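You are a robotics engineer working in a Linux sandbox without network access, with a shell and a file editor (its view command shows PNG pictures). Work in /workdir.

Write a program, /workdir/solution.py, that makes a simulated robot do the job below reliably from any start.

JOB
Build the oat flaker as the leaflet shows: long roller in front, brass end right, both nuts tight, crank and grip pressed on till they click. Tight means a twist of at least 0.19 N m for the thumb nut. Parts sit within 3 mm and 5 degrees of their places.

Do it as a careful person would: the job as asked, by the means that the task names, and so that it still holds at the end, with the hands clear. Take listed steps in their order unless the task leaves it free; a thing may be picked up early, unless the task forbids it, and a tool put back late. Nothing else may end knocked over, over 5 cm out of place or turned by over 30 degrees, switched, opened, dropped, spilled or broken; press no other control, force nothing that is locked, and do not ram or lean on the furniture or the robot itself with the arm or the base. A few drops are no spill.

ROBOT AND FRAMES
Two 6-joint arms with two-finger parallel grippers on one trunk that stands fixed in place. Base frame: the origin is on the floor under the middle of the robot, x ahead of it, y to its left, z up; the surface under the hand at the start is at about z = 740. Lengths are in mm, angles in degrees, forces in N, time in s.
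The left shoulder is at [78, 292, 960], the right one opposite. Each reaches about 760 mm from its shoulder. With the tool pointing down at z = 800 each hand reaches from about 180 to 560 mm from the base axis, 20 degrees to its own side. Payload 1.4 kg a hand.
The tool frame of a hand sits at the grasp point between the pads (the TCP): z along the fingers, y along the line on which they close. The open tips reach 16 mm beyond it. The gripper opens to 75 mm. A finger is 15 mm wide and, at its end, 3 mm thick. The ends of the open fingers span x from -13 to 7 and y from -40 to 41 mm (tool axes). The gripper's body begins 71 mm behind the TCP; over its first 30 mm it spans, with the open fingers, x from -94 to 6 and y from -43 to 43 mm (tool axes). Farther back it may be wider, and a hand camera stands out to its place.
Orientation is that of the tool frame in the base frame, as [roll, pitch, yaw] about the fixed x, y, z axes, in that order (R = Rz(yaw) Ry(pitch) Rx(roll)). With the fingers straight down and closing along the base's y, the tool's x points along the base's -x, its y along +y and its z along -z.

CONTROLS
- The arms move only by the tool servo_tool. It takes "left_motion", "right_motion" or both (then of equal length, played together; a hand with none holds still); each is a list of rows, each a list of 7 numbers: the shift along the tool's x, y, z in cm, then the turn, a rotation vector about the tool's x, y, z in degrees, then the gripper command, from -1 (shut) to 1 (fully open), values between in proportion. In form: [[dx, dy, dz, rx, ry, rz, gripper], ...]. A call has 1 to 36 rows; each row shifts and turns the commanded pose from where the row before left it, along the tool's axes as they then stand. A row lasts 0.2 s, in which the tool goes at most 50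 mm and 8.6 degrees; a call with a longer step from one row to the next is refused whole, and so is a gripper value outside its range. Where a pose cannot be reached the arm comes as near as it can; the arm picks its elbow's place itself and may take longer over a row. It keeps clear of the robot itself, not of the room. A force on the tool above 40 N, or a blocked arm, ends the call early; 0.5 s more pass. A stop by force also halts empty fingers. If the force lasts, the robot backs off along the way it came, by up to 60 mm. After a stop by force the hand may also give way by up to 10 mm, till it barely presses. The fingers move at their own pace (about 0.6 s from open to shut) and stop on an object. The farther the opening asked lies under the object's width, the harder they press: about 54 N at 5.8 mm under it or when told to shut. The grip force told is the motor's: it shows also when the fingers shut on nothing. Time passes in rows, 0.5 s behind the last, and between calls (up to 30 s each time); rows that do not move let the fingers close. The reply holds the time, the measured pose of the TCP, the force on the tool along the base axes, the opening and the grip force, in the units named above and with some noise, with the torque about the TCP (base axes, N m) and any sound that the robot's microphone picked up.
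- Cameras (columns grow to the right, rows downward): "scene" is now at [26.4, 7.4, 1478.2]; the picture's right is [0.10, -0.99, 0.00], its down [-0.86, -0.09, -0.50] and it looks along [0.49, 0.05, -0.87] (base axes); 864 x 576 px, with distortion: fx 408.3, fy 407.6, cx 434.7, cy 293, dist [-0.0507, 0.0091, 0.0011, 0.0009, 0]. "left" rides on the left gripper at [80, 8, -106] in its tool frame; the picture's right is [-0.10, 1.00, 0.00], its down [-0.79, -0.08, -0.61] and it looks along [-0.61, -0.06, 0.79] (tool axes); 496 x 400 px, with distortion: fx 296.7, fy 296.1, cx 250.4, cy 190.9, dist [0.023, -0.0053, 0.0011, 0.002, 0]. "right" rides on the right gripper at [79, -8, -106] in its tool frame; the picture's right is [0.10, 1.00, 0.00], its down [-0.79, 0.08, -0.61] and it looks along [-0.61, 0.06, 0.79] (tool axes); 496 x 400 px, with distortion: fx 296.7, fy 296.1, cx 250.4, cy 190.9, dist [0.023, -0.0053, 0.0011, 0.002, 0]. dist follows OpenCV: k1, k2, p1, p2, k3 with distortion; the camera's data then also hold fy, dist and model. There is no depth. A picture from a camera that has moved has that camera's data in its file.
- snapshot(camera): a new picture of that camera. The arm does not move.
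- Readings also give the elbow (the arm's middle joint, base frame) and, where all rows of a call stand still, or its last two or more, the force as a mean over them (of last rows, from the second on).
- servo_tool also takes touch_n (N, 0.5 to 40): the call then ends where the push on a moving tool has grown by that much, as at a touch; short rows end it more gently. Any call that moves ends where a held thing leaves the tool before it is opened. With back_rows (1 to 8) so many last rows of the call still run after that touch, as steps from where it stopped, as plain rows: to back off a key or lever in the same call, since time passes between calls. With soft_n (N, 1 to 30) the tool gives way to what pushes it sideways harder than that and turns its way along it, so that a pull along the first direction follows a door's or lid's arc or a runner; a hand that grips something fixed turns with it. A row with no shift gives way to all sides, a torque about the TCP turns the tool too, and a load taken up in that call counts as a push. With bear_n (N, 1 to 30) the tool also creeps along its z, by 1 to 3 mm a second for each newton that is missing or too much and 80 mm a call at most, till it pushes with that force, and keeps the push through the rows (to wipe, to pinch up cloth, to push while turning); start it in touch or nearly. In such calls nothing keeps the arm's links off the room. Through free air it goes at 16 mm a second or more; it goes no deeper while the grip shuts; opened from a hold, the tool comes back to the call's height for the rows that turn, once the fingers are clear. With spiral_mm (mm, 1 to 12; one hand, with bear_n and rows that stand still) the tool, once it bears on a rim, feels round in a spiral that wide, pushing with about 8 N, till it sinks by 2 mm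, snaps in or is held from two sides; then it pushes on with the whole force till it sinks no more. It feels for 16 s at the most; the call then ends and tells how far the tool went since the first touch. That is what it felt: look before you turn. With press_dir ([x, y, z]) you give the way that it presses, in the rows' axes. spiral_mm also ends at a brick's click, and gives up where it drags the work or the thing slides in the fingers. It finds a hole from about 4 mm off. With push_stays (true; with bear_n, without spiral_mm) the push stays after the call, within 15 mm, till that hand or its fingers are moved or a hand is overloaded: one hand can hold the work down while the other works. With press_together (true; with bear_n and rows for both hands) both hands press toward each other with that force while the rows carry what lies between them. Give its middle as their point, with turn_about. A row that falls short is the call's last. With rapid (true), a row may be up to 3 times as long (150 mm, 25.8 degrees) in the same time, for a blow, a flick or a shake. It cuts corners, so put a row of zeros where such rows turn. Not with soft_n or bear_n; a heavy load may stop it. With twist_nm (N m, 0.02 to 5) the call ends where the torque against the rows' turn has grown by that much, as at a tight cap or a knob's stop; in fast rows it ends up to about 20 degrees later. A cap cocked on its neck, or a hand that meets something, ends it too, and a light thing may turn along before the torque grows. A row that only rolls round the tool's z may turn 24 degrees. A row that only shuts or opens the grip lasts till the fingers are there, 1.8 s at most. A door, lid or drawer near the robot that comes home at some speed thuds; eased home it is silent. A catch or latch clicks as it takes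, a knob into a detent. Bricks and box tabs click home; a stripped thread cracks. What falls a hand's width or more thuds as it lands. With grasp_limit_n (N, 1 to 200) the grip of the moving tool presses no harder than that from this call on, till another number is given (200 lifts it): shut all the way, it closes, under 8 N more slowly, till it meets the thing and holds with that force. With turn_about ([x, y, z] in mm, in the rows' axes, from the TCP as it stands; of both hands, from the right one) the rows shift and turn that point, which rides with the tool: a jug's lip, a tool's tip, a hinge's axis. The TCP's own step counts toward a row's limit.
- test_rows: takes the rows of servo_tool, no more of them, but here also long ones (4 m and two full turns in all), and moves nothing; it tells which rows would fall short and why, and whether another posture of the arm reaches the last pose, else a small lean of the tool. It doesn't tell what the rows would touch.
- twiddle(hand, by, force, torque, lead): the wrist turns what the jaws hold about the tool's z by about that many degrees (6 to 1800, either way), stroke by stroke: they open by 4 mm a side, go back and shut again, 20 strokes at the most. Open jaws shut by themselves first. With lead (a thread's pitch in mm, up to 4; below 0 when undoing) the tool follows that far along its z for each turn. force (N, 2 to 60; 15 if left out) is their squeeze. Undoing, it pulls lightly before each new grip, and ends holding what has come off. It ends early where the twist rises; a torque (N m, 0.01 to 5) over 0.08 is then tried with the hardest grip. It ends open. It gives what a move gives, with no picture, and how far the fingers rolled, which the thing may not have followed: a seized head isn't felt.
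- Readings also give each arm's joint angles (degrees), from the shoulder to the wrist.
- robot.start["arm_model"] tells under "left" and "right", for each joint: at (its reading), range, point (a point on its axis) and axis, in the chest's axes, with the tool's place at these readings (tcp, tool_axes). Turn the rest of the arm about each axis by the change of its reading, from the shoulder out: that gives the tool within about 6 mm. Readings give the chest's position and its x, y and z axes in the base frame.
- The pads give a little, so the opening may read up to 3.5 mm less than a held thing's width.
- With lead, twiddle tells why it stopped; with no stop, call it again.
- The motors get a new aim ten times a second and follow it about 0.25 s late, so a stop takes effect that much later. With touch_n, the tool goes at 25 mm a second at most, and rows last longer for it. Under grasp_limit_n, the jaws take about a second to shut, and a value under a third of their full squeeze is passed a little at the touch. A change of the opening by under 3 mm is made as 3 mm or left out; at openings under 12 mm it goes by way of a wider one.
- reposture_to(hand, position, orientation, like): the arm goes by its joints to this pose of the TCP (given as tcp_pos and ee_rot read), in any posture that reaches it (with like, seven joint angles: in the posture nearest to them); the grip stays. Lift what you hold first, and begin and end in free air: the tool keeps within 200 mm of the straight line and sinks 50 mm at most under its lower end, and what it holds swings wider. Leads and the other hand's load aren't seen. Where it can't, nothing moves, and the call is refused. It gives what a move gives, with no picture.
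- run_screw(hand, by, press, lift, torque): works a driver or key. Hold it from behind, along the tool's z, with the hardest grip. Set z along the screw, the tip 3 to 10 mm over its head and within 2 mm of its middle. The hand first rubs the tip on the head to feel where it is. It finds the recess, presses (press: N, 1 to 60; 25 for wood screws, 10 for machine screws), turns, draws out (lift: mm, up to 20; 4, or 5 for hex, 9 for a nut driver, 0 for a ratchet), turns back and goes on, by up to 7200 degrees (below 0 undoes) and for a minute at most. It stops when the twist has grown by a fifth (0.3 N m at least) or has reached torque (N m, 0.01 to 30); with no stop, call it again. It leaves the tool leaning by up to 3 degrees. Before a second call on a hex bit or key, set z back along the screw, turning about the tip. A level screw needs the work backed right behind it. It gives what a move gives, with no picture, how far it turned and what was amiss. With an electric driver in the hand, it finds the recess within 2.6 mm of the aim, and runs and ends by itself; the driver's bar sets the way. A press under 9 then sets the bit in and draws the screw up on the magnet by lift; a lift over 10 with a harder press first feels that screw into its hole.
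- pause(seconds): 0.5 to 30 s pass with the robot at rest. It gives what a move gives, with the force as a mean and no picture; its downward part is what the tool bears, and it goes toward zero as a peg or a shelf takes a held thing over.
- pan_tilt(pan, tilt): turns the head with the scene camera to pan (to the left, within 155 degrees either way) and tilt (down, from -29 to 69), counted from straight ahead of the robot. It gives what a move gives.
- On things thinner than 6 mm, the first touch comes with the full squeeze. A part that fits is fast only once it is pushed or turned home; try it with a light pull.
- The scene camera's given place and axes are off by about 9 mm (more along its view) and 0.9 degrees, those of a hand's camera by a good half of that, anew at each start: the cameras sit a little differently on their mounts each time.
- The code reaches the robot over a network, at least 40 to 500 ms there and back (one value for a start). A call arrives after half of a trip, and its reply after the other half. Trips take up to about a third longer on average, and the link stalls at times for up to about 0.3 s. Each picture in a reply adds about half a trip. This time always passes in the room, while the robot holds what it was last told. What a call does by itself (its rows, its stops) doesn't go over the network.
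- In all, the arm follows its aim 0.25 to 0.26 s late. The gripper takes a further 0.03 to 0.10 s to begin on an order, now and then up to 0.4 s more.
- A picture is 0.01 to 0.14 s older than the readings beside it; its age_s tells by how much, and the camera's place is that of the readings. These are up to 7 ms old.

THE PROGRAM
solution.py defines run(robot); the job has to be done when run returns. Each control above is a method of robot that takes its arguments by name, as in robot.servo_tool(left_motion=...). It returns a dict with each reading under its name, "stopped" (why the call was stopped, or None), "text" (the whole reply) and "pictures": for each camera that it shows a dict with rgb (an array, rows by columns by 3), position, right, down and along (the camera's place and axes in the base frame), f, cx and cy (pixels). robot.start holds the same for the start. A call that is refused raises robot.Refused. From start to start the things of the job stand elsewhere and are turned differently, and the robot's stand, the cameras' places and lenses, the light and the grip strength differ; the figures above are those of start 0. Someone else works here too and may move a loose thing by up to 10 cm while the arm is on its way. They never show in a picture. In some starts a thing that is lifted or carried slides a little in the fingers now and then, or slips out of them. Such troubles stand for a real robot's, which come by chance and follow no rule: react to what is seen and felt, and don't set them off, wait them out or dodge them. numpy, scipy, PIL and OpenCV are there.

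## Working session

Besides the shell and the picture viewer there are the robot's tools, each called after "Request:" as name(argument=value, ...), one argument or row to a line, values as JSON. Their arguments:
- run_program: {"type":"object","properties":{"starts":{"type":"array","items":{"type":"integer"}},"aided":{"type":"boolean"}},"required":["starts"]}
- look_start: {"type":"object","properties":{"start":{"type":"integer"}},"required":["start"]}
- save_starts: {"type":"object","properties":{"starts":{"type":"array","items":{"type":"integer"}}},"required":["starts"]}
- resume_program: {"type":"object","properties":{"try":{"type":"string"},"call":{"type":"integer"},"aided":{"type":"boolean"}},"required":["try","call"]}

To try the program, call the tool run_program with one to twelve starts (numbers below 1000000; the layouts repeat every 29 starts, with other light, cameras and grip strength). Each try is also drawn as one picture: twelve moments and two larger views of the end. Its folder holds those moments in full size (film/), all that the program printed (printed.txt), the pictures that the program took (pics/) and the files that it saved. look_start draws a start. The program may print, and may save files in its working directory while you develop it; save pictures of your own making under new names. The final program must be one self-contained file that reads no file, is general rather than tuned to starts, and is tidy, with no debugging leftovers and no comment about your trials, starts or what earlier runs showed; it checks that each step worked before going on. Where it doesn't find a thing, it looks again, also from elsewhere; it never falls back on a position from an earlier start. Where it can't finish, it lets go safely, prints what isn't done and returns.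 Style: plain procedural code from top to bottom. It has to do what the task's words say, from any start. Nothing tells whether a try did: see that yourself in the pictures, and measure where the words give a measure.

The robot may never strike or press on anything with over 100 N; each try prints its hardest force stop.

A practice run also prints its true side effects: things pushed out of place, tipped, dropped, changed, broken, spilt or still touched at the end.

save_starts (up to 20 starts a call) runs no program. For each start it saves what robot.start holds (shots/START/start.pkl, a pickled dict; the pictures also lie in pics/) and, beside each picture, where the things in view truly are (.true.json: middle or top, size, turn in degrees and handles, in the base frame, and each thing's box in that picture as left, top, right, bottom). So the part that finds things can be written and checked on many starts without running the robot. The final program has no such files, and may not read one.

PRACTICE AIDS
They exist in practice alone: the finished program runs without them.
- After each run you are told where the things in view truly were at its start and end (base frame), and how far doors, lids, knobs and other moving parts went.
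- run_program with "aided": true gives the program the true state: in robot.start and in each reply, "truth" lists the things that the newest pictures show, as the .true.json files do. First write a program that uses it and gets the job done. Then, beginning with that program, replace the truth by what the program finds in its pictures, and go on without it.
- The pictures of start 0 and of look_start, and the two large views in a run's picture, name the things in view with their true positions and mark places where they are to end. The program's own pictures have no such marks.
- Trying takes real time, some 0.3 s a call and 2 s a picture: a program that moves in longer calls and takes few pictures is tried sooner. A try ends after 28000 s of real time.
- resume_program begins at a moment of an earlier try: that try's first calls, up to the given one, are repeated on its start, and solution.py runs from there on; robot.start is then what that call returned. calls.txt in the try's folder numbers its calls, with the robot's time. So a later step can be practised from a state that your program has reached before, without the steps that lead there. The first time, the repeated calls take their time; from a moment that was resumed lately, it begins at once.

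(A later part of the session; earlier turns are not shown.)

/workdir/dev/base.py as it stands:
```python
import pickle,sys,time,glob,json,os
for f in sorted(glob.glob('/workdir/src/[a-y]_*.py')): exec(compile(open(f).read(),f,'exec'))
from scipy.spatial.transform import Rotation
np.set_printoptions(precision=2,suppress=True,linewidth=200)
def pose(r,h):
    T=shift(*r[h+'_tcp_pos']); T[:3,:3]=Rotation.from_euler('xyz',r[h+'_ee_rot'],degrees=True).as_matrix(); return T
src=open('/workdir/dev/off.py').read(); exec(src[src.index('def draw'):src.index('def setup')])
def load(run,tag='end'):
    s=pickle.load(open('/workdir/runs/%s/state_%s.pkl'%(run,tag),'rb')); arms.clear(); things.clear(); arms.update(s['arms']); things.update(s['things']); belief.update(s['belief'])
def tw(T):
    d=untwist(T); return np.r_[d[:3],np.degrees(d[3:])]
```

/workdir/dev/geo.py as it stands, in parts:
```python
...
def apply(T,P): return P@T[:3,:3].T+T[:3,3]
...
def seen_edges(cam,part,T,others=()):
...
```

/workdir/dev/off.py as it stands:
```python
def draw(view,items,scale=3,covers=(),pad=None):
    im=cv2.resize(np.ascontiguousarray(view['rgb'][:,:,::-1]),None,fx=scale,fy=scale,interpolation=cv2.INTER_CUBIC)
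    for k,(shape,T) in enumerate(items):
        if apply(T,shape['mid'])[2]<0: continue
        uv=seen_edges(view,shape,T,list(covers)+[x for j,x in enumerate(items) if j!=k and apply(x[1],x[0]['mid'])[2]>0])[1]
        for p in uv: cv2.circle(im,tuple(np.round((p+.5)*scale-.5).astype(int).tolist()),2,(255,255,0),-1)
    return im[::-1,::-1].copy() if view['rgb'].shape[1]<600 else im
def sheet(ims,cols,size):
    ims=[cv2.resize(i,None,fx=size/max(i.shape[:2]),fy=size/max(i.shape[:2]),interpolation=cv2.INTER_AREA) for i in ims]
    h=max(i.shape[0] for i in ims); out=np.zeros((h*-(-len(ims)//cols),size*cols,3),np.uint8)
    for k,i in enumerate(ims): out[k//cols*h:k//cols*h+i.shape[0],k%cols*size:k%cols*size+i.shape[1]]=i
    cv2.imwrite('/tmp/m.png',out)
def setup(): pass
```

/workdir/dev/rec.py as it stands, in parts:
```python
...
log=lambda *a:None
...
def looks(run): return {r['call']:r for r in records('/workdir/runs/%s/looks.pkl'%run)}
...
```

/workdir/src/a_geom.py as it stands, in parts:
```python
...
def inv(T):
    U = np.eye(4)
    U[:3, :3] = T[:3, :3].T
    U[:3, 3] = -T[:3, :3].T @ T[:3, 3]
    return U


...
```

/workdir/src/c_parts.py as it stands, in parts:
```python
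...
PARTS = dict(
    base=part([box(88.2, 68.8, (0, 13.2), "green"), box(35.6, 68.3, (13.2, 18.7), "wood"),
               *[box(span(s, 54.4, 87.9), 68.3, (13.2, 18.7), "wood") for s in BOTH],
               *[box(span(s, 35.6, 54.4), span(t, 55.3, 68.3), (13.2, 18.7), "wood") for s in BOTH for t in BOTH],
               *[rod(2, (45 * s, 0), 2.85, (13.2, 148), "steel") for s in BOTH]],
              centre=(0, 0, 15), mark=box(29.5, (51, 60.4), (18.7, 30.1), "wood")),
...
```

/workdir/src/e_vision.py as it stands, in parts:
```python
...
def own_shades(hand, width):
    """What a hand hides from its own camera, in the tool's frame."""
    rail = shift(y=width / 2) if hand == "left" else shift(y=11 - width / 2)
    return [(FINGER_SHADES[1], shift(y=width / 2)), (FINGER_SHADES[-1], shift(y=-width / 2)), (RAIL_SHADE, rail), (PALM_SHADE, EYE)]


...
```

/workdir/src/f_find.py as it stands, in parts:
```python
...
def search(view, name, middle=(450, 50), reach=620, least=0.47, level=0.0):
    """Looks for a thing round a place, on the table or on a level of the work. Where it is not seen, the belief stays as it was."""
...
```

```bash
cd /workdir && export OMP_NUM_THREADS=1 OPENBLAS_NUM_THREADS=1 && ls dev; cat dev/rec.py; cat dev/ed.py; cat dev/mc.py; cat dev/all.sh; cat dev/trace.txt
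```

```text
a5.py
after_21.py
after_g.py
after_k.py
after_survey.py
all.sh
base.py
basefit.py
basefit2.py
best.py
blind.py
build.py
c.py
cl.py
clr.py
cr.py
cr2.py
crop.py
dims.py
ds.py
e1.py
e2.py
e3.py
e4.py
e5.py
ed.py
ehead.py
fake.py
fake2.py
fing.py
fing2.py
geo.py
kin.py
kin2.py
lay.py
lens.py
lg.sh
lib0.py
mc.py
mo.py
models.py
mont.py
multi.py
nuts.py
off.py
ov.py
par.pkl
pm.py
pm2.py
rc.py
rec.py
runlist.txt
seat.py
seq.py
slips.py
stage.py
states
sv.py
t.py
t1.py
t2.py
t3.py
top.py
trace.txt
undef.py
wrap.py
exec(open('/workdir/dev/base.py').read())
log=lambda *a:None
def records(f):
    out=[]
    with open(f,'rb') as h:
        while True:
            try: out.append(pickle.load(h))
            except Exception: return out
def looks(run): return {r['call']:r for r in records('/workdir/runs/%s/looks.pkl'%run)}
def calls(run): return {c[0]:c for c in records('/workdir/runs/%s/calls.pkl'%run)}
def sub(f,a,b,n=1):
    f='/workdir/'+f; s=open(f).read(); assert a in s,(f,a); open(f,'w').write(s.replace(a,b,n))
def between(f,a,b,new):
    f='/workdir/'+f; s=open(f).read(); i=s.index(a); j=s.index(b,i) if b else len(s); open(f,'w').write(s[:i]+new+s[j:])
# mc.py seed n step:kind ... : dry run of a step after its part was dropped in some way
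__name__='x'; exec(open('/workdir/dev/fake.py').read())
rng=np.random.default_rng(int(sys.argv[1]))
for a in sys.argv[3:]:
    k,kind=a.split(':')[:2]; k=int(k); sh=PARTS[kind]; rests=list(sh['rests'])
    if kind in('nut','grip'): rests.append(resting(sh,Z if kind=='nut' else X))
    if kind in('long','short'): rests=rests[1:]
    for r,rest in enumerate(rests):
        if len(a.split(':'))>2 and str(r) not in a.split(':')[2]: continue
        res=[]
        for i in range(int(sys.argv[2])):
            s=int(rng.integers(29))
            if not os.path.exists('/tmp/fk/%d_%d.pkl'%(s,k)): continue
            back(s,k)
            for t in things.values(): t.setdefault('examined',False)
            name=spare(kind)[0]
            for n in spare(kind)[1:]: things[n]['found']=False
            mode='obh'[i%3] if sh['radius']<40 else 'oh'[i%2]
            p0=middle_of(name); b=where('base')[:3,3]
            for j in range(3000):
                c=dict(o=p0+rng.normal(size=3)*40,b=b+rng.uniform(-80,80,3),h=b+rng.uniform(-190,190,3))[mode]
                T=shift(c[0],c[1],TABLE+18.8*(mode=='b'))@turn(2,rng.uniform(0,360))@rest
                if mode=='b' and (np.abs(apply(inv(where('base')),[*c[:2],0])[:2])>(84,64)).any(): continue
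                if c[0]>290 and all(clearance(sh,T,o,U,3)>=(0 if o is PARTS['base'] and mode=='b' else 2) for o,U in known_shapes(name)): break
            else: continue
            lay(name,T,.5,.5); things[name].update(fell=True,examined=False); OUT.clear(); t0=time.time(); keep('/tmp/fk/mc.pkl'); st=open('/tmp/fk/mc.pkl','rb').read()
            try: refresh(None); STEPS[k][1](None,*STEPS[k][2:]); res.append('%s%s/%.0f'%(mode,''.join(o[0] for o in OUT if o[0] in '~H'),time.time()-t0))
            except Mishap as e:
                idn=100+len(glob.glob('/tmp/fk/1??_*.pkl')); open('/tmp/fk/%d_%d.pkl'%(idn,k),'wb').write(st); res.append('%sFAIL[%d:%d %s]'%(mode,idn,k,str(e)[:9]))
        print(a,'rest',r,' '.join(res),flush=True)
cd /workdir; export OMP_NUM_THREADS=1 OPENBLAS_NUM_THREADS=1
python3 dev/fake.py $(seq 0 2 28) > /tmp/a.txt 2>&1 & python3 dev/fake.py $(seq 1 2 28) > /tmp/b.txt 2>&1; wait; cat /tmp/a.txt /tmp/b.txt
spot_on look_at slide_base recover put_away slide_in slide_on line_up slip_on find_swing start_box clear reach_for run_down press_home touch uncover is_in_place examine hand_over haul
tie_in plan_slide lead find_among meeting
```

```bash
cd /workdir && cat dev/fake.py dev/fake2.py; cat src/k_base.py
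```

```text
# offline dry run of the planning: kinematic robot, no pictures.  fake.py layouts...
exec(open('/workdir/dev/base.py').read())
import traceback
sys.path.insert(0,'/workdir/dev'); from lay import layout
KIND={'flaker base':'base','flaker cheek':'cheek','bearing keeper':'keeper','bronze bearing':'bearing','short roller':'short','long roller':'long','flaker deck':'deck','flaker hopper':'hopper','flaker hopper lid':'lid','flake box':'box','thumb nut':'nut'}
OUT=[]
def setup(s):
    arms.clear(); things.clear(); belief.update(cov=np.zeros((0,0)),white={},phantoms=[],reserved=[],clicked=False)
    f='/workdir/dev/states/%d.pkl'%s
    for h in HANDS:
        arms[h]=dict(error=ARM_USUAL.copy(),block=new_block(ARM_SPREAD),reading=PARKED[h],aim=PARKED[h],opening=75.,width=75.,holds=None,span=0.,exit=None,trail=np.zeros(6),free=np.zeros(6),force=np.zeros(3),torque=np.zeros(3)); note_reading(h,PARKED[h])
    add_thing('scene',None)
    for kind,count in STOCK.items():
        for k in range(count): add_thing(kind if count==1 else '%s %d'%(kind,k+1),kind)
    def place(kind,T):
        n=[n for n in missing() if things[n]['kind']==kind]
        if n: lay(n[0],T,.5,.5); things[n[0]]['found']=True
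    if os.path.exists(f):
        for n,t in pickle.load(open(f,'rb'))['things'].items():
            if t['found']: place(t['kind'],t['local'])
    else:
        for x in layout(s):
            k=KIND.get(x['name'])
            if k:
                T=turn(2,x['yaw']+(90 if k in('long','short') else 0))@PARTS[k]['rests'][0]; c=apply(T,PARTS[k]['mid']); place(k,shift(x['centre'][0]-c[0],x['centre'][1]-c[1],TABLE)@T)
        m=(middle_of('short')+apply(where('long'),(0,0,0)))/2; place('rack',shift(m[0],m[1],TABLE)@turn(2,heading(where('short')[:3,0])))
        b=where('base')[:3,3]; place('leaflet',shift(b[0]+180,b[1],TABLE)@turn(2,-90))
        rng=np.random.default_rng(s)
        for n in missing():
            k=things[n]['kind']
            if k:
                for _ in range(999):
                    T=shift(rng.uniform(320,480),rng.uniform(-350,100),TABLE)@turn(2,rng.uniform(0,360))@PARTS[k]['rests'][rng.integers(PARTS[k]['usual']) if k=='grip' else 0]
                    if all(clearance(PARTS[k],T,o,U,30)>=30 for o,U in known_shapes(n)): place(k,T); break
    note_bench()
def play(robot,paths,**kw):
    for h,p in paths.items():
        T=p[-1].copy(); u,_,v=np.linalg.svd(T[:3,:3]); T[:3,:3]=u@v; arms[h]['aim']=T; note_reading(h,T); arms[h]['width']=max(arms[h]['opening'],arms[h]['span'],5.7)
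    return dict(text='',stopped=None)
look=lambda *a:dict(rides=None,mount=EYE)
track_loose=track_held=inspect=is_in_place=lambda *a,**k:True
confirm=lambda *a:None
def refresh(robot):
    for h in HANDS: park(robot,h)
def find_among(view,name,host,poses,sd,least=0):
    put(name,host,poses[0]@turn(0,4.5 if name=='crank' and 'HS' not in OUT else 0),spread(.3,.3)); return True
_rf=reach_for
def reach_for(robot,name,hold,grasp):
    if name=='base' and things['grip']['parent']: OUT.append('HS'); OUT.append(hold['hand'][0]+str(int(hold['opening'])))
    _rf(robot,name,hold,grasp)
settle=lambda robot,hand,goal,*a,**k: glide(robot,hand,goal)
def insert(robot,fit):
    travel(robot,fit['hand'],tool_over(fit,fit['gates'][0]+22)); glide(robot,fit['hand'],tool_over(fit,5 if things[fit['name']]['kind']=='nut' else 0)); T=where(fit['hand'])
    OUT.append('%s%d'%(fit['hand'][0],np.degrees(np.arccos(min(1,-T[2,2]))))); belief['clicked']=False
_take,_aside,_slide,_so=take,move_aside,plan_slide,set_opening
W={}
def take(robot,name,hold,out,*a):
    if a: OUT.append('H')
    W[hold['hand']]=grasps_of(PARTS[things[name]['kind']])['width'][hold['g']]; _take(robot,name,hold,out,*a); W.clear()
def set_opening(robot,hand,o,*a):
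    _so(robot,hand,o,*a)
    if o==0 and hand in W: arms[hand]['width']=W[hand]
_sd=set_down
def set_down(robot,name,hold): OUT.append('~'+name[:4]+'%d'%grasps_of(PARTS[things[name]['kind']])['fault'][hold['g']]); _sd(robot,name,hold)
def plan_slide(path,*a):
    g,c=_slide(path,*a); OUT.append('S%d/%d(%s)'%(c,len(path),','.join("%d@%d"%(x["height"],np.degrees(np.arccos(-x["axes"][2,2]))) for x in g))); return g,c
if os.path.exists('/workdir/dev/fake2.py'): exec(open('/workdir/dev/fake2.py').read())
def keep(f): pickle.dump(dict(arms=arms,things=things,belief=belief),open(f,'wb'))
def back(s,k):
    S=pickle.load(open('/tmp/fk/%d_%d.pkl'%(s,k),'rb')); arms.clear(); things.clear(); arms.update(S['arms']); things.update(S['things']); belief.update(S['belief'])
os.makedirs('/tmp/fk',exist_ok=True)
if __name__=='__main__':
  for s in map(int,sys.argv[1:]):
    setup(s); OUT.clear(); t0=time.time(); worst=0; first=int(os.environ.get('F',0))
    if first:
        if not os.path.exists('/tmp/fk/%d_%d.pkl'%(s,first)): continue
        back(s,first)
    for k,(label,step,*d) in list(enumerate(STEPS))[first:int(os.environ.get('N',99))]:
        t1=time.time(); keep('/tmp/fk/%d_%d.pkl'%(s,k))
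        try: refresh(None); step(None,*d); worst=max(worst,time.time()-t1)
        except Mishap as e: OUT.append('\n   FAIL %d %s: %s'%(k,label,e)); keep('/tmp/fk/%d_99.pkl'%s); break
    print(s,'%.0fs/%.0f'%(time.time()-t0,worst),' '.join(OUT),flush=True)
log=lambda *a:None
bearing_on=lambda hand,T,*a:joint_aim(hand,T)
track=lambda *a:True
def examine(robot,name):
    p=middle_of(name); h=nearest_hand(p); park(robot,OTHER[h]); look_at(robot,h,p,150+1.5*PARTS[things[name]['kind']]['radius'],0); things[name]['examined']=True; OUT.append('E')
after_tight=lambda *a:None
def find_swing(robot):
    look_at(robot, "right", apply(where("base"), (105, -5, 75)), 240, 35); put('crank','long',shift(86)@turn(0,0 if 'HS' in OUT else SW[0]),spread(.3,.3))
_rd,_ns,_pc,_pp=run_down,nut_stroke,press_home,press_pose
TW=[0]
def twist_felt(hand): TW[0]+=.2; return TW[0]
def run_down(robot,name,seat):
    W.update(left=24,right=24); TW[0]=0; h=_rd(robot,name,seat); W.clear(); return h
def nut_stroke(name,seat):
    h,g=_ns(name,seat); OUT.append('N%s%d'%(h[0],len(g)*6)); return h,g
def press_pose(hand,name,point,way):
    T=_pp(hand,name,point,way); OUT.append('P%s%d/%.2f'%(hand[0],np.degrees(np.arccos(min(1,T[:3,2]@way))),np.linalg.norm(lead_for(hand,T,point,way)[3:]))); return T
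def press_home(robot,*a): _pc(robot,*a); belief['clicked']=True
def note_bench(view=None):
    feet = [P[:2] for shape, T in known_shapes(None) for P in apply(T, shape["points"]) if P[2] < TABLE + 15]
    for side in BOTH: feet.append((480, side * (max(side * y for _, y in feet) + 40)))
    normals = np.array([turn(2, side + slant)[:2, 0] for side in range(0, 360, 90) for slant in (-6, 0, 6)])
    belief.update(bench=np.c_[normals, -(np.array(feet) @ normals.T).max(0)], front=min(x for x, _ in feet))
SW=[float(os.environ.get('SW',4.5))]
_so2=slip_on
def slip_on(robot,name,*a,**k):
    _so2(robot,name,*a,**k)
    if name=='crank':
        h=[x for x in HANDS if arms[x].get('hold') and arms[x]['exit'] is not None and np.linalg.norm(where(x)[:3,3]-middle_of('crank'))<150][0]; g=arms[h]['hold']['g']; G=grasps_of(PARTS['crank'])
        OUT.append('C(a%d w%.0f at%s)'%(np.degrees(untwist(things['crank']['local'])[3]),G['width'][g],G['pose'][g][:3,3].round()))


# ------------------------------------------------------------------ sliding the base to where both hands reach over it

ROD_OPENING = 24.0
ROD_LIFT = 7.0
ROD_HOLDS = ((65, 48), (85, 38), (85, 62), (105, 25), (105, 50), (105, 68))
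WORK_ROOM = hull_of([box((-100, 110), (-130, 75), (0, 20))], 8.0)


def base_path(site, bend):
    """The poses that the base passes: it comes nearer first and, with a bend, goes sideways late. A small turn is made on the way,
    a large one at a halt behind the site, where no corner swings over the table's edge."""
    start = where("base")
    yaw, swing = heading(start[:3, 0]), wrap(heading(site[:3, 0]) - heading(start[:3, 0]))
    early, behind = (swing, 0) if abs(swing) < 35 else (0, max(belief["front"] + 100 - site[0, 3], 0))
    halt = shift(behind) @ site
    steps = np.linspace(0, 1, 1 + int(max(gap(start, halt)[0] / 25 + 0.55, abs(early) / 10 + 0.5)))
    return ([shift(*start[:2, 3] + share ** np.array([1 / bend, bend]) * (halt - start)[:2, 3], TABLE) @ turn(2, yaw + share * early)
             for share in steps]
            + [halt @ turn(2, angle) for angle in np.linspace(early - swing, 0, 1 + int(abs(swing - early) / 12))[1:]]
            + [shift(left) @ site for left in np.linspace(behind, 0, 1 + int(behind / 25 + 0.8))[1:]])


def choose_site():
    """The place for the base and the bend of its way there with the least to clear away."""
    def cost(site, bend):
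        return abs(site[1, 3] - 50) / 70 + bend / 2 + sum(50 if name in FIXTURES else 1 + PARTS[things[name]["kind"]]["radius"] / 50
                                                          for name in in_the_way(PARTS["base"], base_path(site, bend), 18))

    return min(((shift(405, y, TABLE) @ turn(2, -90), bend) for y in range(-20, 101, 10) for bend in (1, 1.5)), key=lambda way: cost(*way))


def on_rod(grip, base):
    return shift(*apply(base, (45 * grip["side"], 0, grip["height"]))) @ grip["axes"]


def rod_grips(hand, path):
    """Ways for a hand to hold a rod, each with its shapes at the poses of the path that it can follow."""
    world, grips = surroundings(hand, ("base",), PARKED[OTHER[hand]]), []
    worlds = [bounded(world["items"] + [(PARTS["base"], T, 0.0)]) for T in path]
    for side, swing, (height, tilt) in itertools.product(BOTH, range(10, 100, 20), ROD_HOLDS):
        grip = dict(hand=hand, side=side, height=height, opening=ROD_OPENING, shapes=[],
                    axes=turn(2, -swing * SIDE[hand]) @ turn(1, -tilt) @ DOWN @ shift(1.5, 0, -5))
        grip["way"] = -STANDOFF * grip["axes"][:3, 2]
        for T, there in zip(path, worlds):
            tool = on_rod(grip, T)
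            shapes = robot_shapes(hand, tool, ROD_OPENING)
            back = shift(*grip["way"]) @ tool
            if min(slack(hand, tool), slack(hand, back)) < 3 or room(shapes + robot_shapes(hand, back, ROD_OPENING), there, 7) < 7:
                break
            grip["shapes"].append(shapes)
        grips.append(grip)
    return grips


def plan_slide(path):
    """Grips on the rods, and how many poses of the path they can take the base through. One hand alone only draws it a little nearer."""
    lefts, rights = (rod_grips(hand, path) for hand in HANDS)
    pairs = [(left, right) for left in lefts for right in rights if left["side"] != right["side"]]
    best, most = None, 1

    def merit(grips, count):
        return count - sum(grip["height"] for grip in grips) / 250

    for pair in sorted(pairs, key=lambda pair: -merit(pair, min(len(grip["shapes"]) for grip in pair))):
        steps = list(zip(pair[0]["shapes"], pair[1]["shapes"]))
        if best and merit(pair, len(steps)) <= merit(best, most):
            break
        count = next((k for k, (left, right) in enumerate(steps) if room(left, bounded(right), 20) < 20), len(steps))
        if count > 1 and (not best or merit(pair, count) > merit(best, most)):
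            best, most = pair, count
    if best:
        return best, most
    singles = [grip for grip in lefts + rights if len(grip["shapes"]) > 3 and gap(path[0], path[3])[0] > 40]
    if not singles:
        raise Mishap("the rods of the base cannot be reached")
    way = (path[3] - path[0])[:3, 3]
    return [min(singles, key=lambda grip: grip["height"] + (grip["axes"][:3, 2] - grip["side"] * path[0][:3, 0]) @ way)], 4


def haul(robot, grips, path):
    """Draws the base along the path by its rods. The hands take some of its weight, and pull the harder the more it lags."""
    pulls = {grip["hand"]: 2.0 for grip in grips}
    for A, B in zip(path, path[1:]):
        ways = {grip["hand"]: (on_rod(grip, B) - on_rod(grip, A))[:3, 3] for grip in grips}
        ways = {hand: way / max(np.linalg.norm(way), 3) for hand, way in ways.items()}
        for shares in ((0.25, 0.5, 0.75, 1), *[(1, 1, 1)] * 4):
            tools = {grip["hand"]: [on_rod(grip, blend(A, B, share)) for share in shares] for grip in grips}
            play_joints(robot, {hand: [bearing_on(hand, T, T[:3, 3], ROD_LIFT * Z + pulls[hand] * ways[hand]) for T in tools[hand]] for hand in tools})
            lags = {hand: (tools[hand][-1] - where(hand))[:3, 3] @ ways[hand] for hand in tools}
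            log("HAUL", *["%s pull %.1f lag %.1f off %s F %s" % (h, pulls[h], lags[h], (tools[h][-1] - where(h))[:3, 3], arms[h]["force"]) for h in tools])
            pulls = {hand: np.clip(pulls[hand] + 0.25 * lags[hand], 0, 22) for hand in pulls}
            if max(lags.values()) < (3 if B is path[-1] else 10):
                break
        if max(lags.values()) > 18:
            return


def slide_base(robot, grips, path):
    """Takes hold of the rods and slides the base along the path; it is too heavy to carry."""
    hands = [grip["hand"] for grip in grips]
    for hand, grip in zip(hands, grips):
        travel(robot, hand, outside(grip, on_rod(grip, where("base"))), ROD_OPENING)
        arms[hand]["hold"] = grip
        check_place(robot, hand, "base")
        settle(robot, hand, shift(*grip["way"]) @ on_rod(grip, where("base")), tries=1)
        settle(robot, hand, on_rod(grip, where("base")), 3.0, 3.0)
        set_opening(robot, hand, 0)
        if not 3 < arms[hand]["width"] < 8:
            raise Mishap("the fingers missed a rod")
    try:
        haul(robot, grips, path)
        relax(robot, *hands)
    finally:
        rods = {grip["side"]: apply(where(grip["hand"]), (-1.5, 0, 5)) for grip in grips}
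        across = rods[1] - rods[-1] if len(rods) > 1 else 90 * where("base")[:3, 0]
        middle = np.mean([rod - side * across / 2 for side, rod in rods.items()], axis=0)
        lay("base", shift(*middle[:2], TABLE) @ turn(2, heading(across)), 3.0, 3.0)
        for hand, grip in zip(hands, grips):
            arms[hand]["exit"] = outside(grip, where(hand))
    for hand in hands[::-1]:
        set_opening(robot, hand, ROD_OPENING)
        glide(robot, hand, arms[hand]["exit"], 10)
        track_loose(look(robot, hand), "base")
        park(robot, hand)


def place_base(robot):
    """Clears a way and brings the base before the robot, front forward."""
    site, bend = choose_site()
    for _ in range(20):
        if gap(where("base"), site)[0] < 12 and gap(where("base"), site)[1] < 6:
            belief["reserved"] = [(WORK_ROOM, where("base"))]
            things["base"]["placed"] = True
            return
        path = base_path(site, bend)
        belief["reserved"] = [(PARTS["base"], T) for T in path] + [(WORK_ROOM, site)]
        blockers = set(in_the_way(PARTS["base"], path, 18))
        if not move_aside(robot, sorted(blockers - set(FIXTURES))):
            refresh(robot)
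            if blockers.issuperset(in_the_way(PARTS["base"], path, 18)):
                grips, count = plan_slide(path)
                slide_base(robot, grips, path[:count])
    raise Mishap("the base did not get to its place")
```

```bash
cd /workdir && export OMP_NUM_THREADS=1 OPENBLAS_NUM_THREADS=1 && cat dev/base.py && cat > dev/shown.py <<'E'
exec(open('/workdir/dev/rec.py').read())
import re,collections
st=collections.defaultdict(list)
for f in sorted(glob.glob('runs/%s_*/log.txt'%sys.argv[1])):
    run=f.split('/')[1]; L=looks(run)
    for l in open(f):
        m=re.search(r' inspect <([a-z]+)( \d)?>',l)
        if not m or m.group(1) not in sys.argv[2:]: continue
        c=int(l.split()[0]); r=L.get(c)
        if r and r['rides']=='scene': r=L.get(c-1)
        if not r: continue
        view=dict(r['lens'],rgb=np.empty((400,496,0))); h=r['rides']
        shades=[(s,inv(r['mount'])@T) for s,T in own_shades(h,r['width'][h])]
        def root(n):
            while r['things'][n][2] in r['things']: n=r['things'][n][2]
            return n
        tot=0
        for n,(k,T,p) in r['things'].items():
            if root(n)=='base':
                cov=[(s,U) for s,U in shades+[(PARTS[k2],T2) for n2,(k2,T2,_) in r['things'].items() if n2!=n] if apply(U,s['mid'])[2]>-s['radius']]
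                tot+=seen_edges(view,PARTS[k],T,cov)[3].sum()
        st[m.group(1)].append((int(tot),run[:3]+'_'+run[9:]))
for k,v in st.items(): print(k,len(v),sorted(v)[:25])
E
python3 dev/shown.py "02[45]" hopper box lid long short crank grip deck
```

```text
import pickle,sys,time,glob,json,os
for f in sorted(glob.glob('/workdir/src/[a-y]_*.py')): exec(compile(open(f).read(),f,'exec'))
from scipy.spatial.transform import Rotation
np.set_printoptions(precision=2,suppress=True,linewidth=200)
def pose(r,h):
    T=shift(*r[h+'_tcp_pos']); T[:3,:3]=Rotation.from_euler('xyz',r[h+'_ee_rot'],degrees=True).as_matrix(); return T
src=open('/workdir/dev/off.py').read(); exec(src[src.index('def draw'):src.index('def setup')])
def load(run,tag='end'):
    s=pickle.load(open('/workdir/runs/%s/state_%s.pkl'%(run,tag),'rb')); arms.clear(); things.clear(); arms.update(s['arms']); things.update(s['things']); belief.update(s['belief'])
def tw(T):
    d=untwist(T); return np.r_[d[:3],np.degrees(d[3:])]
short 86 [(2440, '024_107'), (2501, '024_98'), (2562, '024_88'), (2585, '025_134'), (2592, '025_128'), (2594, '025_121'), (2630, '025_143'), (2636, '024_99'), (2641, '025_139'), (2650, '025_118'), (2654, '024_113'), (2663, '025_134'), (2666, '024_108'), (2685, '025_134'), (2696, '025_143'), (2704, '024_112'), (2705, '025_134'), (2709, '024_107'), (2714, '025_118'), (2714, '025_131'), (2716, '025_123'), (2723, '025_129'), (2736, '024_107'), (2737, '025_118'), (2737, '025_134')]
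long 86 [(2607, '024_98'), (2642, '024_98'), (2645, '024_98'), (2647, '024_98'), (2665, '025_121'), (2678, '024_98'), (2724, '025_118'), (2742, '025_118'), (2786, '025_118'), (2812, '025_118'), (2819, '025_121'), (2821, '025_118'), (2843, '025_121'), (3056, '024_93'), (3119, '025_131'), (3125, '025_131'), (3144, '025_131'), (3155, '025_131'), (3161, '024_93'), (3170, '025_131'), (3183, '024_112'), (3187, '025_134'), (3203, '025_128'), (3221, '024_99'), (3222, '024_96')]
deck 95 [(330, '025_121'), (373, '025_138'), (411, '025_144'), (512, '025_143'), (512, '025_143'), (542, '025_144'), (551, '025_121'), (551, '025_138'), (576, '025_129'), (613, '024_108'), (626, '024_99'), (636, '025_129'), (662, '024_109'), (675, '025_143'), (705, '024_99'), (746, '025_143'), (759, '025_143'), (764, '024_109'), (799, '025_143'), (827, '024_99'), (845, '024_108'), (846, '024_108'), (854, '024_99'), (866, '024_108'), (1155, '025_134')]
crank 85 [(2481, '024_112'), (2516, '025_143'), (2732, '025_121'), (2777, '024_87'), (2848, '025_131'), (2856, '025_138'), (2884, '024_88'), (2885, '025_118'), (2904, '024_96'), (2909, '025_121'), (2922, '024_98'), (2937, '024_107'), (2938, '024_99'), (2978, '024_109'), (3003, '025_121'), (3046, '024_112'), (3050, '025_121'), (3054, '025_144'), (3056, '025_139'), (3068, '025_143'), (3082, '025_129'), (3084, '024_110'), (3092, '024_112'), (3100, '025_143'), (3118, '025_143')]
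grip 172 [(65, '024_109'), (79, '025_129'), (84, '025_138'), (106, '024_107'), (849, '025_121'), (862, '025_144'), (902, '024_98'), (1012, '025_118'), (1015, '024_112'), (1026, '025_138'), (1028, '024_99'), (1036, '024_99'), (1039, '024_96'), (1051, '024_98'), (1062, '024_98'), (1067, '024_99'), (1083, '024_110'), (1086, '025_123'), (1097, '024_99'), (1103, '025_123'), (1106, '025_131'), (1118, '025_118'), (1119, '025_138'), (1127, '025_138'), (1139, '024_87')]
hopper 69 [(0, '024_110'), (0, '024_93'), (0, '024_99'), (16, '024_109'), (18, '024_110'), (22, '024_99'), (48, '024_99'), (70, '024_99'), (71, '024_99'), (71, '025_139'), (101, '025_121'), (103, '025_121'), (113, '025_129'), (118, '024_107'), (118, '024_112'), (119, '024_110'), (127, '025_121'), (132, '025_138'), (134, '024_112'), (145, '024_107'), (146, '025_131'), (149, '024_107'), (152, '025_123'), (154, '025_129'), (156, '025_129')]
lid 71 [(613, '024_112'), (833, '024_112'), (937, '025_123'), (986, '025_131'), (1029, '025_144'), (1032, '024_93'), (1032, '024_93'), (1033, '024_93'), (1033, '024_93'), (1038, '024_108'), (1039, '025_138'), (1073, '025_121'), (1076, '025_123'), (1081, '024_93'), (1084, '024_93'), (1085, '025_123'), (1105, '025_138'), (1118, '025_131'), (1129, '024_108'), (1133, '025_118'), (1148, '025_118'), (1150, '025_118'), (1167, '025_143'), (1171, '025_121'), (1207, '024_93')]
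box 133 [(237, '025_138'), (243, '025_138'), (250, '025_138'), (300, '025_129'), (305, '025_144'), (313, '025_121'), (314, '025_121'), (319, '025_123'), (319, '025_123'), (320, '025_121'), (321, '025_123'), (340, '025_129'), (340, '025_129'), (341, '025_118'), (341, '025_118'), (342, '025_118'), (343, '024_88'), (351, '024_88'), (354, '024_98'), (354, '024_98'), (357, '024_98'), (362, '024_88'), (373, '024_109'), (373, '024_109'), (381, '024_93')]
```

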